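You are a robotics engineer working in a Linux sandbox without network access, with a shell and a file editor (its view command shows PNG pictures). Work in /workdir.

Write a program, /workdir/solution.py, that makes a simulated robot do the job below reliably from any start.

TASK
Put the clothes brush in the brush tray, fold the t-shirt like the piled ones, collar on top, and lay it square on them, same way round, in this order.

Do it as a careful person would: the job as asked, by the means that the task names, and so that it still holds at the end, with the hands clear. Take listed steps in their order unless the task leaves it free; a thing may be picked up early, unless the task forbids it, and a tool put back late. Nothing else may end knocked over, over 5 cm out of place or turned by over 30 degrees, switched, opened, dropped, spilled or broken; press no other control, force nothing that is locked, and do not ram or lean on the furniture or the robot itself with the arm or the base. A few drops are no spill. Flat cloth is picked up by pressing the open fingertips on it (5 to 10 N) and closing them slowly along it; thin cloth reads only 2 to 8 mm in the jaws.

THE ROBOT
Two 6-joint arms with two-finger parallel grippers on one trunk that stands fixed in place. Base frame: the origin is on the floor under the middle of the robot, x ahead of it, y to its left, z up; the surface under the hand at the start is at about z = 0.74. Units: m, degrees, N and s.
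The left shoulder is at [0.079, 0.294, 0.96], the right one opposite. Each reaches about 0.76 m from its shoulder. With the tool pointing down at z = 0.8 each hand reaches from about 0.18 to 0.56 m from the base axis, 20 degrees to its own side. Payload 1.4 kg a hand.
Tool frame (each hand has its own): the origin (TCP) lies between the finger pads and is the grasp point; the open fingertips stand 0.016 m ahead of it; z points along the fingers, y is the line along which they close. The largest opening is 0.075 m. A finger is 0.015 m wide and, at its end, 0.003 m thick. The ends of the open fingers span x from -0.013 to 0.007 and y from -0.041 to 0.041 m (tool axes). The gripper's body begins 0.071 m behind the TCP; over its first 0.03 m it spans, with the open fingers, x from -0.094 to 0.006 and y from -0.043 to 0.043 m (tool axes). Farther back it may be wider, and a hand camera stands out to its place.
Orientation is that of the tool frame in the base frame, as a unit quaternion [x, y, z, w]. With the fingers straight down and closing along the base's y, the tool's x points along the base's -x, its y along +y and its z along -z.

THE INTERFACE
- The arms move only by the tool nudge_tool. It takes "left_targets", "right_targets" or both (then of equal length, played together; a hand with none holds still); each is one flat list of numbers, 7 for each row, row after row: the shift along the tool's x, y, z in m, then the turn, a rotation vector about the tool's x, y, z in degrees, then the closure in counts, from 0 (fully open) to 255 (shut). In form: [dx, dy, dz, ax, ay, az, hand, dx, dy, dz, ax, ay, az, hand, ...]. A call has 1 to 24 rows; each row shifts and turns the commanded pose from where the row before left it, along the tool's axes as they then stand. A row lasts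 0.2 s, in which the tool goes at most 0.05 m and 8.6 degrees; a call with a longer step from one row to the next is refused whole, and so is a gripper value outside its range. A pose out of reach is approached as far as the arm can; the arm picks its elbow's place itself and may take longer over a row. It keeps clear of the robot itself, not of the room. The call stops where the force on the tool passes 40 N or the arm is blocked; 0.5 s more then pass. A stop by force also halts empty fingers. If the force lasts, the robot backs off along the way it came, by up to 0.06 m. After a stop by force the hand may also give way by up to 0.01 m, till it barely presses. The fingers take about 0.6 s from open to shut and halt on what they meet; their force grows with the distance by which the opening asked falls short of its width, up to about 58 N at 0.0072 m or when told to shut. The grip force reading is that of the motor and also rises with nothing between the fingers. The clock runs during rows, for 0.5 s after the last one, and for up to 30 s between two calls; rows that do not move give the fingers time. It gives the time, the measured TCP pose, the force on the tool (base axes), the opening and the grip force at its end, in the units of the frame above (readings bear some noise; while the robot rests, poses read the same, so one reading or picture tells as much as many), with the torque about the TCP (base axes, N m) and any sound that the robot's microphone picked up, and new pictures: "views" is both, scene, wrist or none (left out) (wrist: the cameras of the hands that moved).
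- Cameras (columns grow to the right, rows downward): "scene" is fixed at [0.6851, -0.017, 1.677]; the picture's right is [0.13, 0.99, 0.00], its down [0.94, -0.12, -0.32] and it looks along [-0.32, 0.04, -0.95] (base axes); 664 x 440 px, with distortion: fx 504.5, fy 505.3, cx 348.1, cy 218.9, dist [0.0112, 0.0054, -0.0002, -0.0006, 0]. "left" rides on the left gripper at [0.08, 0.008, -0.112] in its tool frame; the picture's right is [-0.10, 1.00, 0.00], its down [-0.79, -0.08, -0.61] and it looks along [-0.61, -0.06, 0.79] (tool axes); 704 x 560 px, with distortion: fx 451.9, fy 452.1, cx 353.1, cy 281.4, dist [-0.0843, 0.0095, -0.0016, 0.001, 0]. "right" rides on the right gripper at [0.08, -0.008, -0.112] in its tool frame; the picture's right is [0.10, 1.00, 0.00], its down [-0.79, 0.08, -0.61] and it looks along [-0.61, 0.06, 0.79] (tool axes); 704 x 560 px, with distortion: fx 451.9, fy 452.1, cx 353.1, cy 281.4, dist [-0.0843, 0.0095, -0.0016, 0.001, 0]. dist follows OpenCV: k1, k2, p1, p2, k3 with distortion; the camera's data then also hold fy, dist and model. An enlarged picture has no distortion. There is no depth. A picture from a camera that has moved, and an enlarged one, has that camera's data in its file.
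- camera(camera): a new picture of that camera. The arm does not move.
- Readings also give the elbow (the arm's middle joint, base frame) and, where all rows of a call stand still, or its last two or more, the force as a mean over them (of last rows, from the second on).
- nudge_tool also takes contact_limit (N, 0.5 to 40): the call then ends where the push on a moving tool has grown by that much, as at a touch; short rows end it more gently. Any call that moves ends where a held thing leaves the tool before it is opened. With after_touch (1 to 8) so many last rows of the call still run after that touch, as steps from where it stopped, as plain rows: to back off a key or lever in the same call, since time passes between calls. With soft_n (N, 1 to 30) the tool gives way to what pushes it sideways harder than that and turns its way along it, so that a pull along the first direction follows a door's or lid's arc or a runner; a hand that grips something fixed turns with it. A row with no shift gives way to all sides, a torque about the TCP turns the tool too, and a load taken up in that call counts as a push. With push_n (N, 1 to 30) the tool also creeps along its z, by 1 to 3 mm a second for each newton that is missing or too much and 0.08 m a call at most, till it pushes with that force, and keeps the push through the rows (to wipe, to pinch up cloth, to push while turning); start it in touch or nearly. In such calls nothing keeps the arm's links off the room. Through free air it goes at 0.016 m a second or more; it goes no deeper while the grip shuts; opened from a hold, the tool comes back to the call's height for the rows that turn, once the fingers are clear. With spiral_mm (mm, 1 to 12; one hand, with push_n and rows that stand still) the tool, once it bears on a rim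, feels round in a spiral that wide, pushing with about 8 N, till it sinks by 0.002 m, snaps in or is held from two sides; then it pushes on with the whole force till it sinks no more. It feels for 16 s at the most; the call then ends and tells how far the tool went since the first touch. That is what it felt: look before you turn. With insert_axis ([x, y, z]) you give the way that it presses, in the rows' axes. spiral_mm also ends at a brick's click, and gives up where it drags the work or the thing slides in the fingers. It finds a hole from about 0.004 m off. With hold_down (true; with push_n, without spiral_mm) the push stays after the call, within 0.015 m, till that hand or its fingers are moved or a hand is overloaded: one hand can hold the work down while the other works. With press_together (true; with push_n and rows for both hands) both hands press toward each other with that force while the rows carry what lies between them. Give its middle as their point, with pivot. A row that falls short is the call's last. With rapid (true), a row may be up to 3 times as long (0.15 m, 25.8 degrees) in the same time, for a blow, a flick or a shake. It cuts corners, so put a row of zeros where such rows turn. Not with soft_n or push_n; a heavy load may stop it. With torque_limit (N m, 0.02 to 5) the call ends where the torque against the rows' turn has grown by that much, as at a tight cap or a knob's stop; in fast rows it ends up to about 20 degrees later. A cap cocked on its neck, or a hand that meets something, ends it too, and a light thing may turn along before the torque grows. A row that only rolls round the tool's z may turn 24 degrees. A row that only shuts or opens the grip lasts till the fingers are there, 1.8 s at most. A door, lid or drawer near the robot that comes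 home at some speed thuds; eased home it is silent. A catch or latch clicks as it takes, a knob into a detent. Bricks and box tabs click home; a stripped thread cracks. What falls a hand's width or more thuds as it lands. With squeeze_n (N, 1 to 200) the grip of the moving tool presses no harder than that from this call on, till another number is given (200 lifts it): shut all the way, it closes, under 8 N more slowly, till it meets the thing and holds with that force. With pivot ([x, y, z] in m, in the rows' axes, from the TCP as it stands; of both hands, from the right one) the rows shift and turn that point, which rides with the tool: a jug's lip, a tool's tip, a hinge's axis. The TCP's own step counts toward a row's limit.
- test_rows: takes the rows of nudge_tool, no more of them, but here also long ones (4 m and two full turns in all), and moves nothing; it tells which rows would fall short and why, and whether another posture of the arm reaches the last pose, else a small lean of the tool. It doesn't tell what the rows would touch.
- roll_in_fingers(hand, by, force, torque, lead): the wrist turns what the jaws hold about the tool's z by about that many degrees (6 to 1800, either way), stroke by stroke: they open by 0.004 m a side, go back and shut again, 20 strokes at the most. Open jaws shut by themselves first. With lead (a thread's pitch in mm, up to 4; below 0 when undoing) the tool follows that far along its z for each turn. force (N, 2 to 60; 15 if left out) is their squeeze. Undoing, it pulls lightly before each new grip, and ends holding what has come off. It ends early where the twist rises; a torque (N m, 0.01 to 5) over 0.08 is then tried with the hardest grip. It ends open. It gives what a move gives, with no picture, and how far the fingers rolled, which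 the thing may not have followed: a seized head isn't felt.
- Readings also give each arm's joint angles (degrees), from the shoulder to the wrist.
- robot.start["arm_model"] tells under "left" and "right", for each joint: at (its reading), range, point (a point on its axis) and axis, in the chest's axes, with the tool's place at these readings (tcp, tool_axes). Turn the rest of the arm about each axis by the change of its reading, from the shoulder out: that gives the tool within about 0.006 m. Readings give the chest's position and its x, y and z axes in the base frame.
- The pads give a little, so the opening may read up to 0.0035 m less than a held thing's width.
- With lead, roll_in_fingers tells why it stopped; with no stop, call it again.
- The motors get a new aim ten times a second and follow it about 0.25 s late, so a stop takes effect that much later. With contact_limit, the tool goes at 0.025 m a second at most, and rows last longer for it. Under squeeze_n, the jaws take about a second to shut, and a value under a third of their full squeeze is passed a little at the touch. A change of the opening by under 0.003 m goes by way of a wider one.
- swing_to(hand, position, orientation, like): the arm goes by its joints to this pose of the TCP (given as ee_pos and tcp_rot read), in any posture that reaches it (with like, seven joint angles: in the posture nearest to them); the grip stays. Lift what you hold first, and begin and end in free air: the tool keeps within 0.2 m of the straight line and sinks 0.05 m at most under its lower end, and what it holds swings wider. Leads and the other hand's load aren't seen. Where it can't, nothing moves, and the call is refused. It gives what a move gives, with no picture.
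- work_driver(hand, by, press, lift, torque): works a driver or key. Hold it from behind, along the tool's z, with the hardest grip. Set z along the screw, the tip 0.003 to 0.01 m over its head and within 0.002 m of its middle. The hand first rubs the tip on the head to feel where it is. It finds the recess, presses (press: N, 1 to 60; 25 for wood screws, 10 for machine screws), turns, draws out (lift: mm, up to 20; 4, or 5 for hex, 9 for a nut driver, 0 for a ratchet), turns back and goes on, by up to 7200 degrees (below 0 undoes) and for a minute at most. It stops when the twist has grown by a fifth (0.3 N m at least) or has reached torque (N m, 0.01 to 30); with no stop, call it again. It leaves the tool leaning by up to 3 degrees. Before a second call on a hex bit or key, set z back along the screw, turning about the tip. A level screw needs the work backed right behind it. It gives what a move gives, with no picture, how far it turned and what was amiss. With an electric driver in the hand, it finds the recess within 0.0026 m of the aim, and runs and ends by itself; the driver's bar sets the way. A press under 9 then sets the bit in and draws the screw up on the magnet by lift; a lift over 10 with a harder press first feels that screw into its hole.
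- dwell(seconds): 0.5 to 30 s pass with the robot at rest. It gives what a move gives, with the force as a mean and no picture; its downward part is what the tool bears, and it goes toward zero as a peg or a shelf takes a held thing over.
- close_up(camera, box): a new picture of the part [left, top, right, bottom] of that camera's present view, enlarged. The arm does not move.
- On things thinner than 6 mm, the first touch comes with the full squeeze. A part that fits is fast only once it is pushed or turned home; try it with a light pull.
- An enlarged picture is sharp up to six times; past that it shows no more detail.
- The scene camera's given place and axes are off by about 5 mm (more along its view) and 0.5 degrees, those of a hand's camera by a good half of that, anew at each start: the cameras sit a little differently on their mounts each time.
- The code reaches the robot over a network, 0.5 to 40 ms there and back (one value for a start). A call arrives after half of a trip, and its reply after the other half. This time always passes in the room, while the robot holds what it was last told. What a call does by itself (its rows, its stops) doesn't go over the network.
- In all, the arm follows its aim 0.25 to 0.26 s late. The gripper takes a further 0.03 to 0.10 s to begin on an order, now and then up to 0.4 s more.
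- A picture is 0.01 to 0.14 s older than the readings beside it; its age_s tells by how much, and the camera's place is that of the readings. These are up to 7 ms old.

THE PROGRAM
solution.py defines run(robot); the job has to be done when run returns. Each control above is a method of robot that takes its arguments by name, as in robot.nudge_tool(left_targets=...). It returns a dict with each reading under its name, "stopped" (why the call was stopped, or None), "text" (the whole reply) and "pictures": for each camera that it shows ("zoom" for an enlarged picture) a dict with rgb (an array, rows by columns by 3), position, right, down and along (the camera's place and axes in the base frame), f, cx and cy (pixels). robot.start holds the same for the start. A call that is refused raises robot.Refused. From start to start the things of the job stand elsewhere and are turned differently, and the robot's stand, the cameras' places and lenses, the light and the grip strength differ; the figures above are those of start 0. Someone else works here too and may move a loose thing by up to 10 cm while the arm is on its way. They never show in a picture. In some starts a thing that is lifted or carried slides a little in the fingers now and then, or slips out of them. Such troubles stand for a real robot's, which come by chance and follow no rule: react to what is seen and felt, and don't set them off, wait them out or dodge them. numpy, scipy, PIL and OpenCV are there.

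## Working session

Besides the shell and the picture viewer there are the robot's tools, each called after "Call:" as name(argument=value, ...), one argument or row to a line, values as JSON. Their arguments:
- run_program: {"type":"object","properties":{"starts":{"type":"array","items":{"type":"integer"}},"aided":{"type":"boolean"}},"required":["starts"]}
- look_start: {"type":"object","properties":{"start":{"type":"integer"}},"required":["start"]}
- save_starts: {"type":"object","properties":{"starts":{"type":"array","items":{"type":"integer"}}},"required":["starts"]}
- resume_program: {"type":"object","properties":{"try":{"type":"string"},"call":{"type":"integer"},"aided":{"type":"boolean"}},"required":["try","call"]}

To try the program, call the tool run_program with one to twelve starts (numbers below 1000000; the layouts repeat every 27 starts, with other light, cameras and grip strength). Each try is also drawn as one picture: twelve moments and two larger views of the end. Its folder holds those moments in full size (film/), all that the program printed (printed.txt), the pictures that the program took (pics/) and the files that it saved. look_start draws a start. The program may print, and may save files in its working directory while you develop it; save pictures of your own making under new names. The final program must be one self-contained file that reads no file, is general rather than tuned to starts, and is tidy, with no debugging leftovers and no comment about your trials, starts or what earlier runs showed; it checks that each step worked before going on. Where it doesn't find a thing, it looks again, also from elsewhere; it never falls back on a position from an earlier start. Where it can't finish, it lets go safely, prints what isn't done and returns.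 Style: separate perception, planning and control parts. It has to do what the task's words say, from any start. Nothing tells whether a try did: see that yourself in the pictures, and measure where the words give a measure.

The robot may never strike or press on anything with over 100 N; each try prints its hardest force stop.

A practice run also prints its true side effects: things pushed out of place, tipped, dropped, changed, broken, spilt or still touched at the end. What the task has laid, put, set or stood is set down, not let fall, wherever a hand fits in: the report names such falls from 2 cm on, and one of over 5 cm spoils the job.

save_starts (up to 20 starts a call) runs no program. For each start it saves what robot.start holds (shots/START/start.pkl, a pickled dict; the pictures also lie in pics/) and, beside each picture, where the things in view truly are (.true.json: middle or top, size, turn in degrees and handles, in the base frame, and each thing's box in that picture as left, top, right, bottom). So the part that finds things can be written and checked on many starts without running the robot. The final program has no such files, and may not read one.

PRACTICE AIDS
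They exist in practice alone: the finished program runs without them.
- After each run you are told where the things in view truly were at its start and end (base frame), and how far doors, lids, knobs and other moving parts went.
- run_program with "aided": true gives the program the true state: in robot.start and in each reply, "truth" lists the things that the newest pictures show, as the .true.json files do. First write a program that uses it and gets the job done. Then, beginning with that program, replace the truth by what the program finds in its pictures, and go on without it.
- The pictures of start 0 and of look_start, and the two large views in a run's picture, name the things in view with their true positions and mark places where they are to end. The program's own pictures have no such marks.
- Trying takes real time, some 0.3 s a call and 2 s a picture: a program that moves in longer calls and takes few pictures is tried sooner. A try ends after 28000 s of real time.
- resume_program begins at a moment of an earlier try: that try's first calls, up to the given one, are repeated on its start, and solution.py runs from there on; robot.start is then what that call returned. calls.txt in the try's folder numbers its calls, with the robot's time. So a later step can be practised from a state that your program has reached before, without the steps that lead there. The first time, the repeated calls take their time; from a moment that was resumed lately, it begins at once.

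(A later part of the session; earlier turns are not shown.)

```bash
cd /workdir; cat src/4_job.py
```

```text
# ------------------------------------------------------------------- steps

class Job:
    """The steps of the task, and what has been seen of the things so far."""

    # Where each hand studies the flat shirt from: (towards the collar, to the left, yaw).
    STUDY = dict(left=((0.2, 0.2, 25), (0.24, -0.08, -25), (0.1, 0.13, -90)),
                 right=((0.1, -0.15, 90), (0.18, -0.26, 25), (0.36, -0.36, 75)))

    def __init__(self, robot):
        self.rig = Rig(robot)
        self.brush = self.tray = self.pile = self.shirt = self.packet = None

    # Looking

    def locate(self, name, shape, near, span, swing, likely=None):
        """Find a thing with the scene camera, or else with a hand's, round its likeliest place."""
        middle = shape.outline(likely or near)[0].mean(0)
        for shift in (None, (0, 0), (0.1, 0), (-0.1, 0), (0, 0.15), (0, -0.15)):
            view = self.rig.look_at(middle + vec(*shift, 0)) if shift else self.rig.look()
            place = self.find(shape, view, near, span, swing)
            if place:
                return place
        raise Failed(f"the {name} was not found")

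    def find(self, shape, view, *where):
        if shape is BRUSH:      # the print on the pile has the colour of wood
            view.hide(PILE.outline(self.pile)[0])
        return shape.find(view, *where)

    def observe(self, centre):
        """The cloth round `centre`; the hands' cameras add what the scene camera misses."""
        views = [self.rig.look()]
        patch = Patch(views, centre)
        while len(views) < 4 and (len(patch.unseen) > 12 or not len(patch.points)):
            gap = patch.unseen.mean(0) if len(patch.unseen) else centre
            views.append(self.rig.look_at(gap))
            patch = Patch(views, centre)
        if len(patch.points) < 1000:
            raise Failed("the t-shirt was not found")
        return patch

    def survey(self):
        self.rig.park(*self.rig.hands)
        self.shirt = self.locate("t-shirt", SHIRT, Place(0.25, 0.2, 0), 0.12, 30)
        self.calibrate()
        self.pile = self.locate("pile", PILE, Place(0.38, -0.24, 0), 0.18, 30)
        self.tray = self.locate("tray", TRAY, Place(0.62, -0.22, 90), 0.2, 90)
        self.brush = self.locate("brush", BRUSH, Place(0.48, 0.1, 0), 0.25, 90)

    def calibrate(self):
        """Learn how the hands and the scene camera are off, from views of the flat shirt."""
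        rig = self.rig
        view = rig.look()
        eye = view.eye
        shots = [Shot(view, lambda errors: rigid(errors[12:15], eye, errors[15:18]))]
        parts = {rig.left: slice(0, 6), rig.right: slice(6, 12)}
        for hand, part in parts.items():
            for ahead, left, yaw in self.STUDY[hand.name]:
                rig.fly(hand, self.shirt.at(ahead, left, 0.92), tool(self.shirt.heading + yaw, 10))
                shots.append(Shot(rig.look(hand), lambda errors, arm=hand.arm, pose=hand.reading,
                                  part=part: arm.displacement(*pose, errors[part])))
            rig.park(hand)
        errors = calibrate(shots, self.shirt, 2 * HAND_SPREADS + SCENE_SPREADS)
        if errors is not None:
            rig.scene_correction = shots[0].correction(errors)
            for hand, part in parts.items():
                hand.allow_for(errors[part])

    # The brush

    def stow_brush(self):
        """Put the brush in its tray, again if it slips or the tray is moved meanwhile."""
        rig = self.rig
        for _ in range(6):
            if plan_pick(rig.right.arm, self.brush, self.tray):
                self.carry_brush(rig.right, self.tray, is_tray=True)
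            else:
                self.carry_brush(rig.left, Place(0.42, 0.04, 20), is_tray=False)
            rig.park(*rig.hands)
            self.tray = self.locate("tray", TRAY, self.tray, 0.15, 90)
            self.brush = self.locate("brush", BRUSH, Place(0.52, -0.06, 0), 0.36, 90, self.tray)
            ahead, left = self.tray.local(self.brush.at())
            if (abs(ahead) < 0.04 and abs(left) < 0.03
                    and abs(wrapped(self.brush.heading - self.tray.heading, 180)) < 28):
                return
        raise Failed("the brush did not stay in the tray")

    def carry_brush(self, hand, target, is_tray):
        """Take the brush to the tray, or to a place from which the other hand can."""
        rig = self.rig
        first = self.reach_for_brush(hand, target)
        above_hold = hand.pos[2] - first.height if first else 0.0
        if not (first and rig.seize(hand)):
            rig.set_gap([hand], 0.06, squeeze_n=200)
            return
        hold, path = first, []
        for _ in range(5):
            if not path:
                last = plan_set_down(hand.arm, target, first)[1]
                if not last:
                    raise Failed("the tray is out of reach")
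                end = last.over(target, first)
                path = carry_path(hand.arm, hand.aim.pos, end, hold, last, self.pile)
            leg, path = path[:4], path[4:]
            if not rig.move({hand: leg}) or hand.gap < BRUSH_GAP:
                break
            seen = TRAY.follow(rig.look(), target) if is_tray else target
            if seen is not target:
                target, hold, path = seen, Hold.of(hand.aim.rot), []
            elif not path:
                rig.move({hand: [Waypoint(hand.allowing_for_lag(end + 0.03 * UP), last.rot)]})
                end = hand.allowing_for_lag(end + (above_hold - 0.003) * UP)
                rig.move({hand: [Waypoint(end)]}, step=0.015)
                break
        else:
            rig.lower(hand)
        rig.unhand(hand)

    def reach_for_brush(self, hand, target):
        """Put the open jaws round the brush's back; gives the hold, or None if that failed."""
        brush, hold = self.sight_brush(hand, target)
        if not brush:
            return None
        grip = brush.at(z=hold.height)
        rot = hand.arm.within_reach(grip, hold.rot)
        path = [Waypoint(hand.allowing_for_lag(grip - 0.03 * rot[:, 2]), rot, 0.064),
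                Waypoint(hand.allowing_for_lag(grip))]
        return hold if self.rig.move({hand: path}, step=0.02) else None

    def sight_brush(self, hand, target):
        """Hover before the brush till the hand's camera shows it where it was expected.

        Gives its place as that hand sees it, and the hold; (None, None) if it is lost.
        """
        rig, place = self.rig, self.brush
        for _ in range(3):
            hold = plan_pick(hand.arm, place, target)
            if not hold:
                break
            hover = place.at(z=hold.height + 0.01) - 0.05 * hold.rot[:, 2]
            rig.rise([hand])
            rig.fly(hand, at_height(hover, 0.9), hold.rot)
            rig.move({hand: [Waypoint(hover, hand.arm.within_reach(hover, hold.rot), FULL_GAP)]})
            seen = self.find(BRUSH, rig.look(hand), place, 0.13, 60)
            if not seen:
                break
            turned = seen.heading - place.heading
            if seen.distance(place) < 0.035 and abs(turned) < 12:
                # This slanting view tells small shifts along the brush poorly.
                doubt = np.clip(place.local(seen.at())[0], -0.014, 0.014) * place.ahead
                return seen.shifted(-doubt), hold._replace(yaw=hold.yaw + turned)
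            place = seen
        return None, None

    # Folding

    def fold_shirt(self):
        self.fold_sleeve(-1, SHIRT)
        self.fold_sleeve(1, SHIRT_LEFT)
        self.fold_hem(self.tuck_sides())

    def fold_sleeve(self, side, outline):
        """Fold one side in, by carrying its cuff over to the middle of the back."""
        rig, hand = self.rig, self.rig.left
        for style in CUFF_PINCH.attempts():
            shirt = self.shirt = self.locate("t-shirt", outline, self.shirt, 0.12, 20)
            yaw = shirt.heading + side * CUFF_SLANT
            cuff = Pinch.plan(hand.arm, shirt.at(CUFF[0], side * CUFF[1]),
                              towards(yaw - side * 90), tool(yaw, 20), style)
            if rig.pinch({hand: cuff}):
                tip = shirt.at(CUFF[0] + 0.03, -side * 0.022, TABLE + 0.022)
                rot = tool(shirt.heading - side * CUFF_SLANT, 25)
                rig.move({hand: arc_path(hand.arm, hand.aim, tip, rot, 0.09)}, step=0.03)
                rig.release([hand])
                if not rig.look().shows_cloth(cuff.edge + 0.02 * cuff.inward):
                    return
        raise Failed("a sleeve could not be folded in")

    def measure_strip(self):
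        """The shirt with its sides folded in; its place is taken from its upper part."""
        shirt = self.shirt
        patch = self.observe(shirt.at(0.25, 0, TABLE + 0.008))
        middles = [(patch.extent(shirt.at(ahead), shirt.left)
                    - patch.extent(shirt.at(ahead), -shirt.left)) / 2
                   for ahead in np.arange(0.24, 0.44, 0.02)]
        hem = 0.1 - patch.extent(shirt.at(0.1), -shirt.ahead, 0.04)
        self.shirt = shirt.shifted(hem * shirt.ahead
                                   + np.clip(np.median(middles), -0.025, 0.025) * shirt.left)
        return patch

    def tuck_sides(self):
        """Slide the hem clear of the robot's stand; fold in what still sticks out at the sides."""
        rig, hand = self.rig, self.rig.left
        for _ in range(7):
            patch, shirt = self.measure_strip(), self.shirt
            if shirt.x < 0.245:
                way = (0.27 - shirt.x) * shirt.ahead
                rig.slide(hand, slide_path(hand.arm, shirt.at(0.38, 0, TABLE + 0.022), way))
                continue
            tuck = plan_tuck(hand.arm, patch, shirt)
            if not tuck:
                return patch
            pinch, tip, rot, height = tuck
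            if rig.pinch({hand: pinch}):
                rig.move({hand: arc_path(hand.arm, hand.aim, tip, rot, height)}, step=0.03)
                rig.release([hand])
        return self.measure_strip()

    def fold_hem(self, patch):
        """Lift the hem with both hands, which draws the collar into reach, and lay it on that."""
        rig = self.rig
        for style in HEM_PINCH.attempts():
            shirt = self.shirt
            if rig.pinch(plan_corners(rig.hands, patch, shirt, shirt.ahead, style)):
                break
            patch = self.measure_strip()
        else:
            raise Failed("the hem could not be pinched")
        half = (rig.left.aim.pos - rig.right.aim.pos) @ shirt.left / 2
        lefts = {hand: hand.side * min(half, 0.09) for hand in rig.hands}
        lift = 0.255 - shirt.x
        self.carry_edge(lefts, [(shirt, lift, z) for z in (0.86, 0.96, 1.04)])
        neck = lift + 0.275
        neck += edge_shift(rig.look(), shirt.at(neck), -shirt.ahead, 0.08) @ shirt.ahead
        self.carry_edge(lefts, [(shirt, lift + 0.035, 0.96), (shirt, lift + 0.085, 0.895),
                                (shirt, neck - 0.085, 0.85), (shirt, neck, 0.795)])
        rig.release(rig.hands)
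        self.packet = shirt.shifted((neck - 0.09) * shirt.ahead)
        length, width = self.measure_packet()[1:]
        if length > 0.33 or width > 0.3:
            raise Failed("the hem did not stay on the collar")

    def carry_edge(self, lefts, stations, step=0.04):
        """Carry an edge through the stations, each hand this far to their left."""
        paths = {hand: paired_path(hand.arm, hand.side, left, stations)
                 for hand, left in lefts.items()}
        if not (self.rig.move(paths, step) and self.rig.holding(lefts)):
            raise Failed("the t-shirt was not carried to the end of its way")

    def measure_packet(self):
        """The folded shirt, its length and its width."""
        patch = self.observe(self.packet.at(z=TABLE + 0.014))
        self.packet, length, width = patch.rectangle(self.packet.heading)
        return patch, length, width

    # Stacking

    def stack_shirt(self):
        self.pile = self.locate("pile", PILE, self.pile, 0.132, 40)
        self.spin_packet()
        self.lay_packet()
        view = self.rig.look().hide(TRAY.outline(self.tray)[0])
        if overhang(view, self.pile).max() > 0.035:
            raise Failed("it stands out beyond the pile")

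    def spin_packet(self):
        """Press on the packet and turn it on the table till its collar points at the robot."""
        rig, hand = self.rig, self.rig.left
        goal = Place(0.345, max(self.pile.y + 0.29, 0.06), 180)
        for _ in range(4):
            packet = self.packet
            turn = wrapped(goal.heading - packet.heading + 90) - 90
            if abs(turn) < 15 and packet.distance(goal) < 0.06:
                return
            rig.slide(hand, slide_path(hand.arm, packet.at(z=TABLE + 0.025),
                                       goal.at() - packet.at(), turn + np.sign(turn) * 18))
            self.packet = goal
            self.measure_packet()
        raise Failed("the folded t-shirt did not turn round")

    def lay_packet(self):
        """Lift the packet by its fold and lay it over onto the pile, collar first."""
        rig = self.rig
        for style in FOLD_PINCH.attempts():
            patch, length, _ = self.measure_packet()
            packet = self.packet._replace(heading=self.packet.heading - 180)
            fold = packet.shifted(length / 2 * packet.ahead)
            if rig.pinch(plan_corners(rig.hands, patch, fold, -packet.ahead, style)):
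                break
        else:
            raise Failed("the folded t-shirt could not be pinched")
        lefts = {hand: packet.local(hand.aim.pos)[1] + hand.side * 0.002 for hand in rig.hands}
        self.pile = PILE.follow(rig.look(), self.pile)
        self.carry_edge(lefts, turnover_stations(packet, length, self.pile), step=0.048)
        rig.release(rig.hands)


def run(robot):
    job = Job(robot)
    steps = [("putting the brush in its tray", job.stow_brush),
             ("folding the t-shirt", job.fold_shirt),
             ("laying it square on the pile", job.stack_shirt)]
    try:
        job.survey()
        while steps:
            steps[0][1]()
            del steps[0]
    except (Failed, robot.Refused) as trouble:
        print(f"Not done: {', '.join(name for name, _ in steps)} ({trouble}).")
        job.rig.let_go()
```

```bash
cd /workdir; cat src/3_ctl.py; ls runs/056_start193 runs/056_start193/pics; cat runs/056_start193/printed.txt; cut -c1-200 runs/056_start193/calls.txt
```

```text
# ----------------------------------------------------------------- control

class Hand:
    """One hand: where it is and where it has been told to go (its aim).

    Both are true poses; the robot's readings and commands differ by the arm's errors.
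    """

    def __init__(self, name, start):
        self.name = name
        self.side = 1 if name == "left" else -1
        self.arm = Arm(start["arm_model"][name], vec(*start["chest position"]))
        self.read(start)
        self.aim = Waypoint(self.pos, self.rot, min(self.gap, FULL_GAP))

    def read(self, reply):
        self.reading = (vec(*reply[f"{self.name}_ee_pos"]),
                        Rotation.from_quat(reply[f"{self.name}_tcp_rot"]).as_matrix())
        self.gap = reply[f"{self.name}_finger_gap"]
        self.elbow = vec(*reply[f"{self.name}_elbow"])
        self.pos, self.rot = self.arm.true_pose(*self.reading)

    def allow_for(self, errors):
        """From now on, reckon with these errors of the arm."""
        command = self.arm.command_for(*self.aim[:2])
        self.arm.errors = errors
        self.aim = Waypoint(*self.arm.true_pose(*command), self.aim.gap)
        self.pos, self.rot = self.arm.true_pose(*self.reading)

    def allowing_for_lag(self, target):
        """The aim that brings the hand to `target`, going by how it trails its aim now."""
        return target + np.clip(0.8 * (self.aim.pos - self.pos), -0.012, 0.012)

    def shifted_to(self, pos, gap=None):
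        """The waypoint at `pos` that turns the hand as little as its reach allows."""
        return Waypoint(pos, self.arm.within_reach(pos, self.aim.rot), gap)

    def row_to(self, pose):
        """The nudge_tool row from the aim to `pose`, which becomes the aim."""
        start, axes = self.arm.command_for(*self.aim[:2])
        end, rot = self.arm.command_for(*pose[:2])
        row = [*axes.T @ (end - start), *turn_between(axes, rot),
               round(255 * (1 - pose.gap / FULL_GAP))]
        self.aim = pose
        return [float(value) for value in row]

    def gripper_parts(self):
        """Corners of convex parts that cover the fingers and the gripper's front."""
        parts = [corners((-0.09, 0.006), (-0.05, 0.05), (-0.066, -0.09))]
        for side in (-1, 1):
            face = side * (self.gap / 2 - 0.001)
            parts.append(np.vstack([
                corners((-0.013, 0.007), (face, face + side * 0.005), [TIP]),
                corners((-0.035, 0.012), (face, face + side * 0.028), [-0.055]),
                corners((-0.06, 0.006), (face, face + side * 0.028), [-0.075])]))
        return [self.pos + part @ self.rot.T for part in parts]

    def arm_parts(self):
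        """The same for the rest of the hand, its camera and the arm."""
        parts = [corners((-0.095, 0.01), (-0.05, 0.05), (-0.07, -0.27)),
                 corners((0.0, 0.11), (-0.025, 0.025), (-0.09, -0.15))]
        parts = [self.pos + part @ self.rot.T for part in parts]
        joints = [self.arm.base, self.elbow, self.pos + self.rot @ (self.arm.wrist * 1.4)]
        cube = corners(*[(-0.04, 0.04)] * 3)
        return parts + [np.vstack([a + cube, b + cube]) for a, b in itertools.pairwise(joints)]


class Rig:
    """Moves both hands and takes the pictures."""

    def __init__(self, robot):
        self.robot = robot
        self.left, self.right = Hand("left", robot.start), Hand("right", robot.start)
        self.hands = (self.left, self.right)
        self.scene_correction = np.eye(4)

    def read(self, reply):
        for hand in self.hands:
            hand.read(reply)
        return reply

    def look(self, through=None):
        """A view from the camera of the hand `through`, or else from the scene camera."""
        name = through.name if through else "scene"
        obstacles = []
        for hand in self.hands:
            obstacles += hand.gripper_parts() + ([] if hand is through else hand.arm_parts())
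        correction = (through.arm.displacement(*through.reading, through.arm.errors) if through
                      else self.scene_correction)
        return View(self.robot.camera(camera=name)["pictures"][name], correction, obstacles)

    def move(self, paths, step=0.04, hold=0, **options):
        """Take the hands through their waypoints together; False if they were stopped."""
        poses = {hand: [hand.aim] for hand in paths}
        for waypoints in zip(*paths.values()):
            legs = {}
            for hand, waypoint in zip(paths, waypoints):
                start = poses[hand][-1]
                end = Waypoint(*(old if new is None else new for old, new in zip(start, waypoint)))
                legs[hand] = (start, end)
            count = 1 + int(max(max(np.linalg.norm(end.pos - start.pos) / step,
                                    np.linalg.norm(turn_between(start.rot, end.rot)) / 7.5)
                                for start, end in legs.values()))
            for hand, (start, end) in legs.items():
                poses[hand] += [Waypoint(start.pos + share * (end.pos - start.pos),
                                         between(start.rot, end.rot, share),
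                                         start.gap + share * (end.gap - start.gap))
                                for share in np.arange(1, count + 1) / count]
        poses = {hand: path[1:] + path[-1:] * hold for hand, path in poses.items()}
        for first in range(0, max(map(len, poses.values())), 24):
            rows = {f"{hand.name}_targets": [value for pose in path[first:first + 24]
                                             for value in hand.row_to(pose)]
                    for hand, path in poses.items()}
            reply = self.read(self.robot.nudge_tool(**rows, **options))
            if reply["stopped"] or any(np.linalg.norm(hand.pos - hand.aim.pos) > 0.05
                                       for hand in paths):
                for hand in paths:
                    hand.aim = Waypoint(hand.pos, hand.rot, hand.aim.gap)
                return False
        return True

    def press(self, paths, force, step=0.04):
        """Follow the paths while pushing down on the table with `force`."""
        down = unit(sum(-hand.aim.rot[2] for hand in paths))
        done = self.move(paths, step, push_n=force, insert_axis=down.tolist())
        for hand in paths:
            hand.aim = hand.aim._replace(pos=at_height(hand.aim.pos, hand.pos[2]))
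        return done

    def set_gap(self, hands, gap, **options):
        self.move({hand: [Waypoint(gap=gap)] for hand in hands}, **options)

    def fly(self, hand, pos, rot):
        """Swing an empty hand through free air; this also resets its aim exactly."""
        rot = hand.arm.within_reach(pos, rot)
        command = hand.arm.command_for(pos, rot)
        like = np.zeros(7)
        like[hand.arm.turning] = hand.arm.joints(*command)
        try:
            self.read(self.robot.swing_to(
                hand=hand.name, position=command[0].tolist(), like=like.tolist(),
                orientation=Rotation.from_matrix(command[1]).as_quat().tolist()))
            hand.aim = Waypoint(pos, rot, hand.aim.gap)
        except self.robot.Refused:
            self.move({hand: [Waypoint(pos, rot)]})
        if np.linalg.norm(hand.pos - pos) > 0.04:
            hand.aim = Waypoint(hand.pos, hand.rot, hand.aim.gap)
            raise Failed(f"the {hand.name} arm was stopped on its way")

    def rise(self, hands, height=0.88):
        """Take hands straight up, clear of everything on the table."""
        targets = {hand: at_height(hand.aim.pos, height)
                   for hand in hands if hand.aim.pos[2] < height}
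        if targets:
            self.move({hand: [hand.shifted_to(pos)] for hand, pos in targets.items()})

    def seize(self, hand):
        """Shut the jaws on the brush and lift it at once, before its bristles work on the cloth."""
        hand.aim = hand.aim._replace(gap=0.0)
        lifts = np.cumsum([1, 1, 1, 1, 3, 4, 8, 13, 13]) / 1000
        self.move({hand: [Waypoint(hand.aim.pos + lift * UP) for lift in lifts]}, squeeze_n=20)
        return hand.gap > BRUSH_GAP

    def unhand(self, hand):
        """Let go of the brush and draw the fingers back along their length.

        On the way, the lower finger of a tilted hand stands the brush up on its bristles.
        """
        self.set_gap([hand], 0.05, hold=1, squeeze_n=200)
        _, closing, along = hand.aim.rot.T
        aside = hand.aim.pos + 0.05 * closing[2] * closing
        gap = min(0.06 + 0.025 * abs(closing[2]), FULL_GAP)
        for pos, step in ((aside, 0.005), (aside - 0.06 * along, 0.02)):
            self.move({hand: [hand.shifted_to(pos, gap)]}, step)

    def park(self, *hands):
        """Take hands out to their sides, where they hide nothing from the scene camera."""
        self.rise(hands)
        for hand in hands:
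            spot = vec(0.24, hand.side * 0.54, 0.95)
            if np.linalg.norm(hand.pos - spot) > 0.03:
                self.fly(hand, spot, tool(hand.side * 45, 10))

    def look_at(self, spot):
        """A view of a spot on the table from the nearer hand, which is then parked again."""
        hand = self.left if spot[1] > 0 else self.right
        self.fly(hand, *lookout(hand.arm, spot))
        view = self.look(hand)
        self.park(hand)
        return view

    def touch_down(self, targets):
        """Take hands slowly down to these points, and press on till they sink no further."""
        for lift in (0.018, 0.006):
            self.move({hand: [Waypoint(hand.allowing_for_lag(target + lift * UP))]
                       for hand, target in targets.items()}, step=0.008)
        for _ in range(4):
            heights = {hand: hand.pos[2] for hand in targets}
            self.press({hand: [Waypoint()] * 4 for hand in targets}, PRESS)
            if all(heights[hand] - hand.pos[2] < 0.005 for hand in targets):
                break

    def pinch(self, pinches):
        """Take an edge of cloth with each of the hands; False, with open hands, if one misses."""
        for hand, pinch in pinches.items():
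            self.fly(hand, pinch.tcp + vec(0.03, 0, 0.08) - 0.07 * pinch.rot[:, 2], pinch.rot)
        self.move({hand: [Waypoint(pinch.tcp + (0.03 + pinch.style.thickness) * UP, pinch.rot,
                                   pinch.style.gap)] for hand, pinch in pinches.items()})
        pinches = {hand: self.sharpen(hand, pinch) for hand, pinch in pinches.items()}
        self.touch_down({hand: pinch.tcp for hand, pinch in pinches.items()})
        paths = {}
        for hand, (_, inward, _, style, _) in pinches.items():
            paths[hand] = [Waypoint()] * 4 + [
                Waypoint(hand.aim.pos + share * style.scoop * style.gap / 2 * inward,
                         gap=(1 - share) * style.gap) for share in (0.25, 0.5, 0.75, 1, 1)]
        self.press(paths, PRESS)
        if self.holding(pinches):
            return True
        self.release(pinches)
        return False

    def slide(self, hand, path):
        """Press the open fingertips on the cloth under the start of the path, and follow it."""
        first = path[0]
        self.fly(hand, first.pos + 0.12 * UP, first.rot)
        self.move({hand: [Waypoint(first.pos + 0.035 * UP, gap=0.06)]})
        self.touch_down({hand: first.pos})
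        offset = hand.aim.pos - first.pos
        self.press({hand: [Waypoint()] * 3
                    + [Waypoint(pos + offset, rot) for pos, rot, _ in path[1:]]}, 5, 0.008)
        self.park(hand)

    def sharpen(self, hand, pinch):
        """The pinch, moved to where the hand's own camera shows the cloth's edges."""
        view, edge, lift = self.look(hand), pinch.edge, pinch.style.thickness / 2 * UP
        if pinch.flank:
            point, inward = pinch.flank
            edge = edge + edge_shift(view, point + lift, inward)
        return pinch._replace(edge=edge + edge_shift(view, edge + lift, pinch.inward))

    @staticmethod
    def holding(hands):
        return all(hand.gap > CLOTH_GAP for hand in hands)

    def release(self, hands):
        """Let go of cloth and take the hands away."""
        self.set_gap(hands, 0.028, hold=1)
        self.rise(hands, max(hand.aim.pos[2] for hand in hands) + 0.07)
        self.park(*hands)

    def lower(self, hand):
        """Take a hand down till it, or what it holds, touches something."""
        pos = at_height(hand.aim.pos, BRUSH_TOP)
        self.move({hand: [hand.shifted_to(pos)]}, contact_limit=12)

    def let_go(self):
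        """Set down whatever the hands hold, and take them away."""
        with contextlib.suppress(Failed, self.robot.Refused):
            for hand in self.hands:
                if hand.aim.gap == 0 and self.holding([hand]):
                    self.lower(hand)
        with contextlib.suppress(Failed, self.robot.Refused):
            self.set_gap(self.hands, 0.06, hold=1, squeeze_n=200)
            self.park(*self.hands)


runs/056_start193:
calls.txt
film
film.png
pics
printed.txt
solution.py

runs/056_start193/pics:
000_left.json
000_left.png
000_right.json
000_right.png
000_scene.json
000_scene.png
003_scene.json
003_scene.png
004_scene.json
004_scene.png
006_left.json
006_left.png
008_left.json
008_left.png
010_left.json
010_left.png
014_right.json
014_right.png
016_right.json
016_right.png
018_right.json
018_right.png
021_scene.json
021_scene.png
022_scene.json
022_scene.png
023_scene.json
023_scene.png
026_right.json
026_right.png
036_scene.json
036_scene.png
037_scene.json
037_scene.png
039_scene.json
039_scene.png
040_scene.json
040_scene.png
042_scene.json
042_scene.png
043_scene.json
043_scene.png
045_scene.json
045_scene.png
046_scene.json
046_scene.png
048_scene.json
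048_scene.png
049_scene.json
049_scene.png
051_scene.json
051_scene.png
052_scene.json
052_scene.png
Not done: putting the brush in its tray, folding the t-shirt, laying it square on the pile (the brush did not stay in the tray).
1 1.7 s swing_to
2 3.4 s swing_to
3 3.5 s camera
4 3.6 s camera
5 4.8 s swing_to
6 4.8 s camera
7 6.0 s swing_to
8 6.1 s camera
9 7.6 s swing_to
10 7.7 s camera
11 9.0 s swing_to
12 10.9 s swing_to
13 11.0 s camera
14 12.0 s swing_to
15 12.1 s camera
16 13.2 s swing_to
17 13.3 s camera
18 14.8 s swing_to
19 15.5 s camera
20 15.6 s camera
21 15.8 s camera
22 18.2 s swing_to
23 19.2 s nudge_tool
24 19.2 s camera
25 20.6 s nudge_tool
26 23.0 s nudge_tool
27 25.8 s nudge_tool
28 26.9 s nudge_tool
29 28.7 s nudge_tool
30 30.0 s nudge_tool
31 31.6 s swing_to
32 31.7 s camera
33 31.8 s camera
34 32.9 s nudge_tool
35 33.0 s camera
36 33.1 s camera
37 34.2 s nudge_tool
38 34.3 s camera
39 34.4 s camera
40 35.5 s nudge_tool
41 35.5 s camera
42 35.7 s camera
43 36.8 s nudge_tool
44 36.8 s camera
45 36.9 s camera
46 38.0 s nudge_tool
47 38.1 s camera
48 38.2 s camera
49 39.7 s nudge_tool
```

View /workdir/runs/056_start193/film.png

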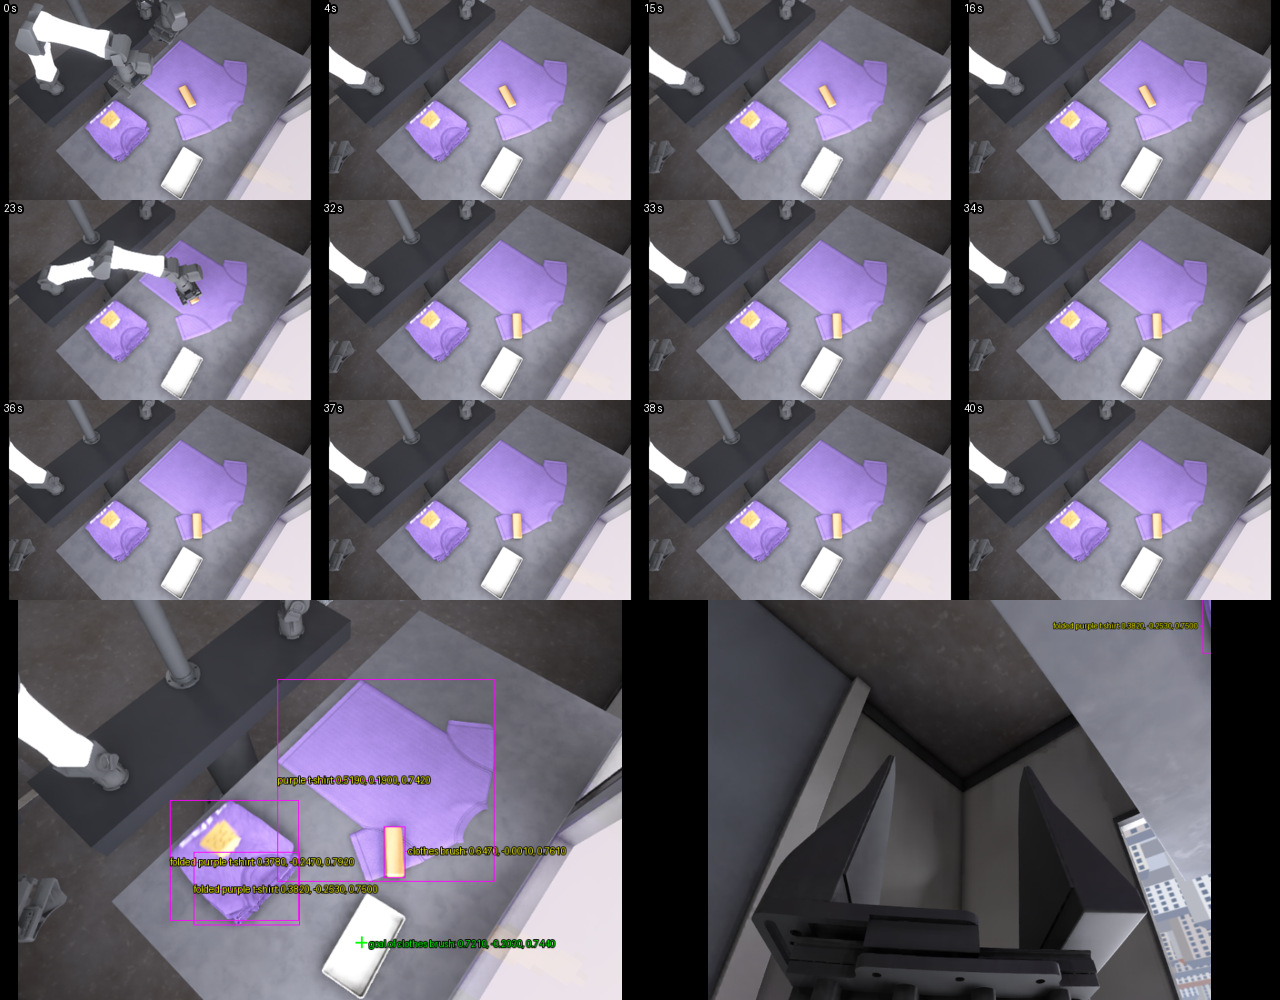

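```bash
cd /workdir; cat src/1_see.py; cat dev/build.sh; cat /tmp/x_brush.py; cat dev/vm.py
```

```text
# -------------------------------------------------------------- perception

def ramp(values, zero, one):
    return np.clip((values - zero) / (one - zero), 0, 1)


class View:
    """One picture, as maps of how much each pixel looks like cloth, wood or the tray."""

    def __init__(self, picture, correction, obstacles):
        self.picture = picture
        self.correct(correction)
        rgb = cv2.GaussianBlur(picture["rgb"].astype(np.float32), (0, 0), 0.8)
        red, green, blue = cv2.split(rgb)
        level = (red + green + blue) / 3 + 10
        purple = (red + blue) / 2 - green
        # Cloth pales in the sun, in the end to white; the table stays darker than that.
        plain, full = np.minimum(0.05 * level, 10), np.minimum(0.23 * level, 128 - green / 2)
        cloth = ramp(purple, plain, np.maximum(full, 2 * plain)) + ramp(red, 238, 250)
        # Wood is warmer than what lies round it, by day or by lamplight, unless its varnish glares.
        pale, deep = (ramp((red - blue) / level, cast, cast + 0.25) for cast in (0, 0.2))
        glare = 0.7 * ramp(purple / level, 0.09, 0.04) * ramp(red, 140, 180)
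        self.maps = dict(cloth=np.minimum(cloth, 1), pale=pale, deep=deep,
                         varnish=np.maximum(pale, glare),
                         light=np.where(purple > 0.158 * level, np.nan, 4 * np.log(level)))
        for points in obstacles:
            self.hide(points)

    def hide(self, points):
        """Leave out what the convex hull of these points covers."""
        column, row, ahead = self.project(points)
        if ahead.sum() > 2:
            hull = cv2.convexHull(np.int32([column[ahead], row[ahead]]).T)
            for image in self.maps.values():
                cv2.fillConvexPoly(image, hull, np.nan)
        return self

    def correct(self, motion):
        """Take the camera to be this motion away from its given place."""
        axes = np.array([self.picture[name] for name in ("right", "down", "along")])
        self.eye = moved(motion, np.array(self.picture["position"]))
        self.axes = axes @ motion[:3, :3].T

    def project(self, points):
        """Column and row of each point, and whether it lies in front of the camera."""
        camera = self.picture
        local = np.float32(points - self.eye) @ np.float32(self.axes.T)
        depth = np.maximum(local[..., 2], 1e-3)
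        x, y = local[..., 0] / depth, local[..., 1] / depth
        ahead = x * x + y * y < 4
        r2 = np.minimum(x * x + y * y, 4)
        k1, k2, p1, p2, k3 = np.float32(camera.get("dist", np.zeros(5)))
        gain = 1 + r2 * (k1 + r2 * (k2 + r2 * k3))
        x, y = (x * gain + 2 * p1 * x * y + p2 * (r2 + 2 * x * x),
                y * gain + 2 * p2 * x * y + p1 * (r2 + 2 * y * y))
        return (x * camera["f"] + camera["cx"],
                y * camera.get("fy", camera["f"]) + camera["cy"], ahead)

    def sample(self, look, points):
        """The map `look` at these points; NaN where they cannot be seen."""
        image = self.maps[look]
        column, row, ahead = self.project(points)
        seen = (ahead & (column >= 0) & (row >= 0)
                & (column < image.shape[1] - 1) & (row < image.shape[0] - 1))
        values = image[np.int32(np.where(seen, row + 0.5, 0)),
                       np.int32(np.where(seen, column + 0.5, 0))]
        return np.where(seen, values, np.nan)

    def shows_cloth(self, spot):
        steps = np.linspace(-0.01, 0.01, 5)
        return mean_seen(self.sample("cloth", spot + corners(steps, steps, [0])), 0) > 0.7


def mean_seen(values, axis, share=0.0):
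    """Mean of the values seen, scaled down where less than `share` of them are."""
    count = np.isfinite(values).sum(axis)
    return np.nansum(values, axis) / np.maximum(count, max(share * values.shape[axis], 1))


def find_edges(view, points, inward, span):
    """How far along `inward` the cloth begins, from each of the points; NaN where unseen."""
    pitch, width = 0.001, 6
    steps = np.arange(-span - width * pitch, span + width * pitch, pitch)
    cloth = view.sample("cloth", points[:, None] + steps[:, None] * inward[..., None, :])
    means = np.lib.stride_tricks.sliding_window_view(cloth, width, axis=1).mean(-1)
    rise = np.nan_to_num(means[:, width:] - means[:, :-width])
    offsets = steps[rise.argmax(1) + width] - pitch / 2
    return np.where(rise.max(1) > 0.4, offsets, np.nan)


def edge_shift(view, point, inward, span=0.035):
    """The way from `point` to the edge of cloth that is expected there; zero if none is seen."""
    along = np.linspace(-0.016, 0.016, 9)[:, None] * np.cross(UP, inward)
    offsets = find_edges(view, point + along, inward, span)
    return inward * (np.nanmedian(offsets) if np.isfinite(offsets).sum() > 2 else 0.0)


class Shape:
    """An upright thing, known by its outline (clockwise from above), height and looks."""

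    def __init__(self, corners, heights, looks, spacing, contrast, depths=(1,)):
        self.depths = depths
        self.bottom, self.top = heights
        self.looks, self.contrast = looks, contrast
        points, normals = [], []
        for start, end in itertools.pairwise(np.array(corners)):
            count = max(1, round(np.linalg.norm(end - start) / spacing))
            along = unit(end - start)
            points += [start + (end - start) * (k + 0.5) / count for k in range(count)]
            normals += [(-along[1], along[0])] * count
        self.points = np.array(points) @ [1, 1j]
        self.normals = np.array(normals) @ [1, 1j]

    @classmethod
    def box(cls, size, *rest):
        signs = np.array([(-1, -1), (-1, 1), (1, 1), (1, -1), (-1, -1)])
        return cls(signs * size / 2, *rest)

    def outline(self, place):
        """Points of the outline at `place`, and the inward direction at each."""
        points = np.array([place.at(p.real, p.imag, self.top) for p in self.points])
        return points, np.array([-n.real * place.ahead - n.imag * place.left for n in self.normals])

    def score(self, view, places, margin):
        """For each place, how much more a look shows just inside the silhouette than outside."""
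        turn = np.exp(1j * np.radians(places[:, 2:]))
        points = places[:, :1] + 1j * places[:, 1:2] + turn * self.points
        normals = turn * self.normals
        eye = complex(*view.eye[:2])
        z = np.where(((eye - points) * normals.conj()).real > 0, self.bottom, self.top)

        def sample(look, offset):
            spots = points + offset * normals
            return view.sample(look, np.stack([spots.real, spots.imag, z], -1))

        def contrast(look):
            inside = np.fmax.reduce([sample(look, -share * margin) for share in self.depths])
            return mean_seen(np.clip(inside - sample(look, margin), -1, 1), 1, share=0.7)

        return np.max([contrast(look) for look in self.looks], axis=0)

    def fit(self, view, near, span, swing):
        """The best place within `span` and `swing` of the place `near`, and its score."""
        best, step, turn = np.array(near, float), 0.012, min(swing, 10.0)
        shifts = np.arange(-span, span + 1e-6, step)
        turns = np.arange(-swing, swing + 1e-6, turn)
        for margin in (0.012, 0.007, 0.004, 0.003):
            places = best + np.stack(np.meshgrid(shifts, shifts, turns), -1).reshape(-1, 3)
            scores = np.concatenate([self.score(view, part, margin)
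                                     for part in np.array_split(places, len(places) // 2000 + 1)])
            best = places[scores.argmax()]
            step, turn = step / 2.5, turn / 2.5
            shifts, turns = np.arange(-3, 4) * step, np.arange(-3, 4) * turn
        return Place(*best), self.score(view, best[None], 0.007)[0]

    def find(self, view, near, span, swing):
        """That best place; None if the fit is poor."""
        place, score = self.fit(view, near, span, swing)
        return place if score > self.contrast else None

    def follow(self, view, place):
        """`place`, unless the view, which may be partly hidden, shows the thing elsewhere."""
        elsewhere, score = self.fit(view, place, 0.132, 40)
        return elsewhere if score > max(0.5, self.fit(view, place, 0.012, 4)[1] + 0.25) else place


def mirrored(half):
    return half + [(ahead, -left) for ahead, left in half[-2::-1]]


LYING = (TABLE, TABLE + 0.003)
SHIRT = Shape(mirrored(SHIRT_HALF), LYING, ["cloth"], 0.012, 0.5)
SHIRT_LEFT = Shape([(0.0, -0.08)] + SHIRT_HALF[1:], LYING, ["cloth"], 0.015, 0.4)
PILE = Shape(mirrored(PILE_HALF), (TABLE + 0.012, PILE_TOP - 0.007), ["cloth"], 0.02, 0.6)
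WOOD = ["pale", "deep", "varnish"]
BRUSH = Shape.box(BRUSH_SIZE, (BRUSH_TOP - 0.018, BRUSH_TOP), WOOD, 0.012, 0.45)
TRAY = Shape.box(TRAY_SIZE, (TABLE + 0.01, TRAY_TOP), ["light"], 0.018, 0.72, (0.2, 0.6, 1, 2))


class Patch:
    """The piece of cloth round `centre`, whatever its shape, as points that fill it.

    Later views fill in what earlier ones do not show; `unseen` is where its rim stays unknown.
    """

    def __init__(self, views, centre):
        steps = np.arange(-0.36, 0.36, 0.003)
        grid = centre + np.stack(np.meshgrid(steps, steps, [0.0]), -1)[:, :, 0]
        cloth = np.full(grid.shape[:2], np.nan)
        for view in views:
            cloth = np.where(np.isnan(cloth), view.sample("cloth", grid), cloth)
        pieces, _ = ndimage.label(ndimage.binary_opening(cloth > 0.5, iterations=2))
        middle = pieces[(np.linalg.norm(grid - centre, axis=-1) < 0.1) & (pieces > 0)]
        largest = np.bincount(middle, minlength=2)[1:].argmax() + 1
        piece = ndimage.binary_fill_holes(pieces == largest)
        self.points = grid[piece] if middle.size else np.empty((0, 3))
        self.unseen = grid[ndimage.binary_dilation(piece) & ~piece & np.isnan(cloth)]

    def extent(self, origin, outward, width=0.008):
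        """How far the cloth reaches from `origin` along `outward`, within `width` of that line."""
        offsets = self.points - origin
        near = abs(offsets @ np.cross(UP, outward)) < width
        return (offsets[near] @ outward).max(initial=0.0)

    def rectangle(self, heading):
        """Place (heading near `heading`), length and width of the rectangle round the cloth."""
        (x, y), _, angle = cv2.minAreaRect(np.float32(self.points[:, :2]))
        place = Place(x, y, heading + wrapped(angle - heading, 90))
        return (place, *(np.ptp(offsets) for offsets in place.local(self.points)))


def overhang(view, pile):
    """How far cloth stands out beyond the pile at least: ahead, behind, to the left and right."""
    points = Patch([view], pile.at()).points
    rise = (PILE_TOP + 0.03 - TABLE) / (view.eye[2] - TABLE)
    beyond = []
    for spots in (points, points + rise * (view.eye - points)):
        aheads, lefts = pile.local(spots)
        beyond.append([aheads - 0.111, -0.122 - aheads, lefts - 0.106, -0.106 - lefts])
    return np.min(beyond, axis=0).max(axis=1, initial=0.0)


Shot = namedtuple("Shot", "view correction")    # correction: camera errors -> its motion


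def calibrate(shots, shirt, spreads):
    """The errors that make the flat shirt's outline agree best with all the shots.

    `spreads` tells how large each error is expected to be. None if no good fit is found.
    """
    spreads = np.concatenate([spreads, [0.02, 0.02, 2.0]])
    points, inward = SHIRT.outline(shirt)

    def shirt_motion(errors):
        return rigid(errors[-1] * UP, points.mean(0), vec(*errors[-3:-1], 0))

    def misses(scaled, sightings):
        errors = scaled * spreads
        back = np.linalg.inv(shirt_motion(errors))
        result = []
        for shot, seen, found, weights in sightings:
            motion = back @ shot.correction(errors)
            eye = moved(motion, np.array(shot.view.picture["position"]))
            rays = moved(motion, found) - eye
            hits = eye + rays * (SHIRT.top - eye[2]) / rays[:, 2:]
            result.append(((hits - points[seen]) * inward[seen]).sum(1) * weights)
        return np.concatenate(result)

    def costs(scaled, sightings):
        miss = misses(scaled, sightings)
        return np.concatenate([0.3 * np.sign(miss) * np.sqrt(np.log1p(miss ** 2)), scaled])

    scaled = np.zeros(len(spreads))
    for span in (0.05, 0.025, 0.012, 0.008):
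        errors, sightings = scaled * spreads, []
        expected = moved(shirt_motion(errors), points)
        for shot in shots:
            motion = shot.correction(errors)
            shot.view.correct(motion)
            offsets = find_edges(shot.view, expected, inward, span)
            seen = np.isfinite(offsets)
            found = (expected + offsets[:, None] * inward)[seen]
            slant = np.linalg.norm(found - shot.view.eye, axis=1) / (shot.view.eye[2] - TABLE)
            sightings.append((shot, seen, moved(np.linalg.inv(motion), found),
                              1 / (0.15 * span * slant)))
        scaled = least_squares(costs, scaled, args=(sightings,), max_nfev=15).x
    return (scaled * spreads)[:-3] if np.median(abs(misses(scaled, sightings))) < 1.5 else None


#!/bin/bash
# build.sh [extra files appended before the debug wrapper]; "final" builds the plain program
cd /workdir
if [ "$1" = final ]; then cat src/[0-9]_*.py > solution.py; else cat src/[0-9]_*.py "$@" dev/dbg.py > solution.py; fi
python3 -m py_compile solution.py && wc -l solution.py
_pp=plan_pick
def plan_pick(arm,b,t):
    r=_pp(arm,b,t); print('     plan_pick',r and np.round(r), r and np.round(plan_set_down(arm,t,r)[1])); return r
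def experiment(robot):
    job=Job(robot); job.survey(); job.stow_brush()
import sys,glob,os
from PIL import Image, ImageDraw
# usage: vm.py cols width pattern...   (patterns relative to runs/)
cols=int(sys.argv[1]); w=int(sys.argv[2]); fs=[]
for p in sys.argv[3:]: fs+=sorted(glob.glob('/workdir/runs/'+p),key=lambda f:(os.path.dirname(f),f))
ims=[Image.open(f).convert('RGB') for f in fs]; ims=[i.resize((w,i.height*w//i.width),Image.LANCZOS) for i in ims]
rows=[ims[i:i+cols] for i in range(0,len(ims),cols)]; H=[max(i.height for i in r) for r in rows]
M=Image.new('RGB',(w*cols,sum(H)))
for k,(f,i) in enumerate(zip(fs,ims)):
    d=ImageDraw.Draw(i); t=f.split('runs/')[1].split('/')[0][4:]+' '+os.path.basename(f)[:-4]; d.rectangle((0,0,6*len(t)+4,12),fill=(0,0,0)); d.text((2,0),t,fill=(255,255,0))
    M.paste(i,((k%cols)*w,sum(H[:k//cols])))
M.save('/tmp/m.png'); print(M.size,len(fs))
```

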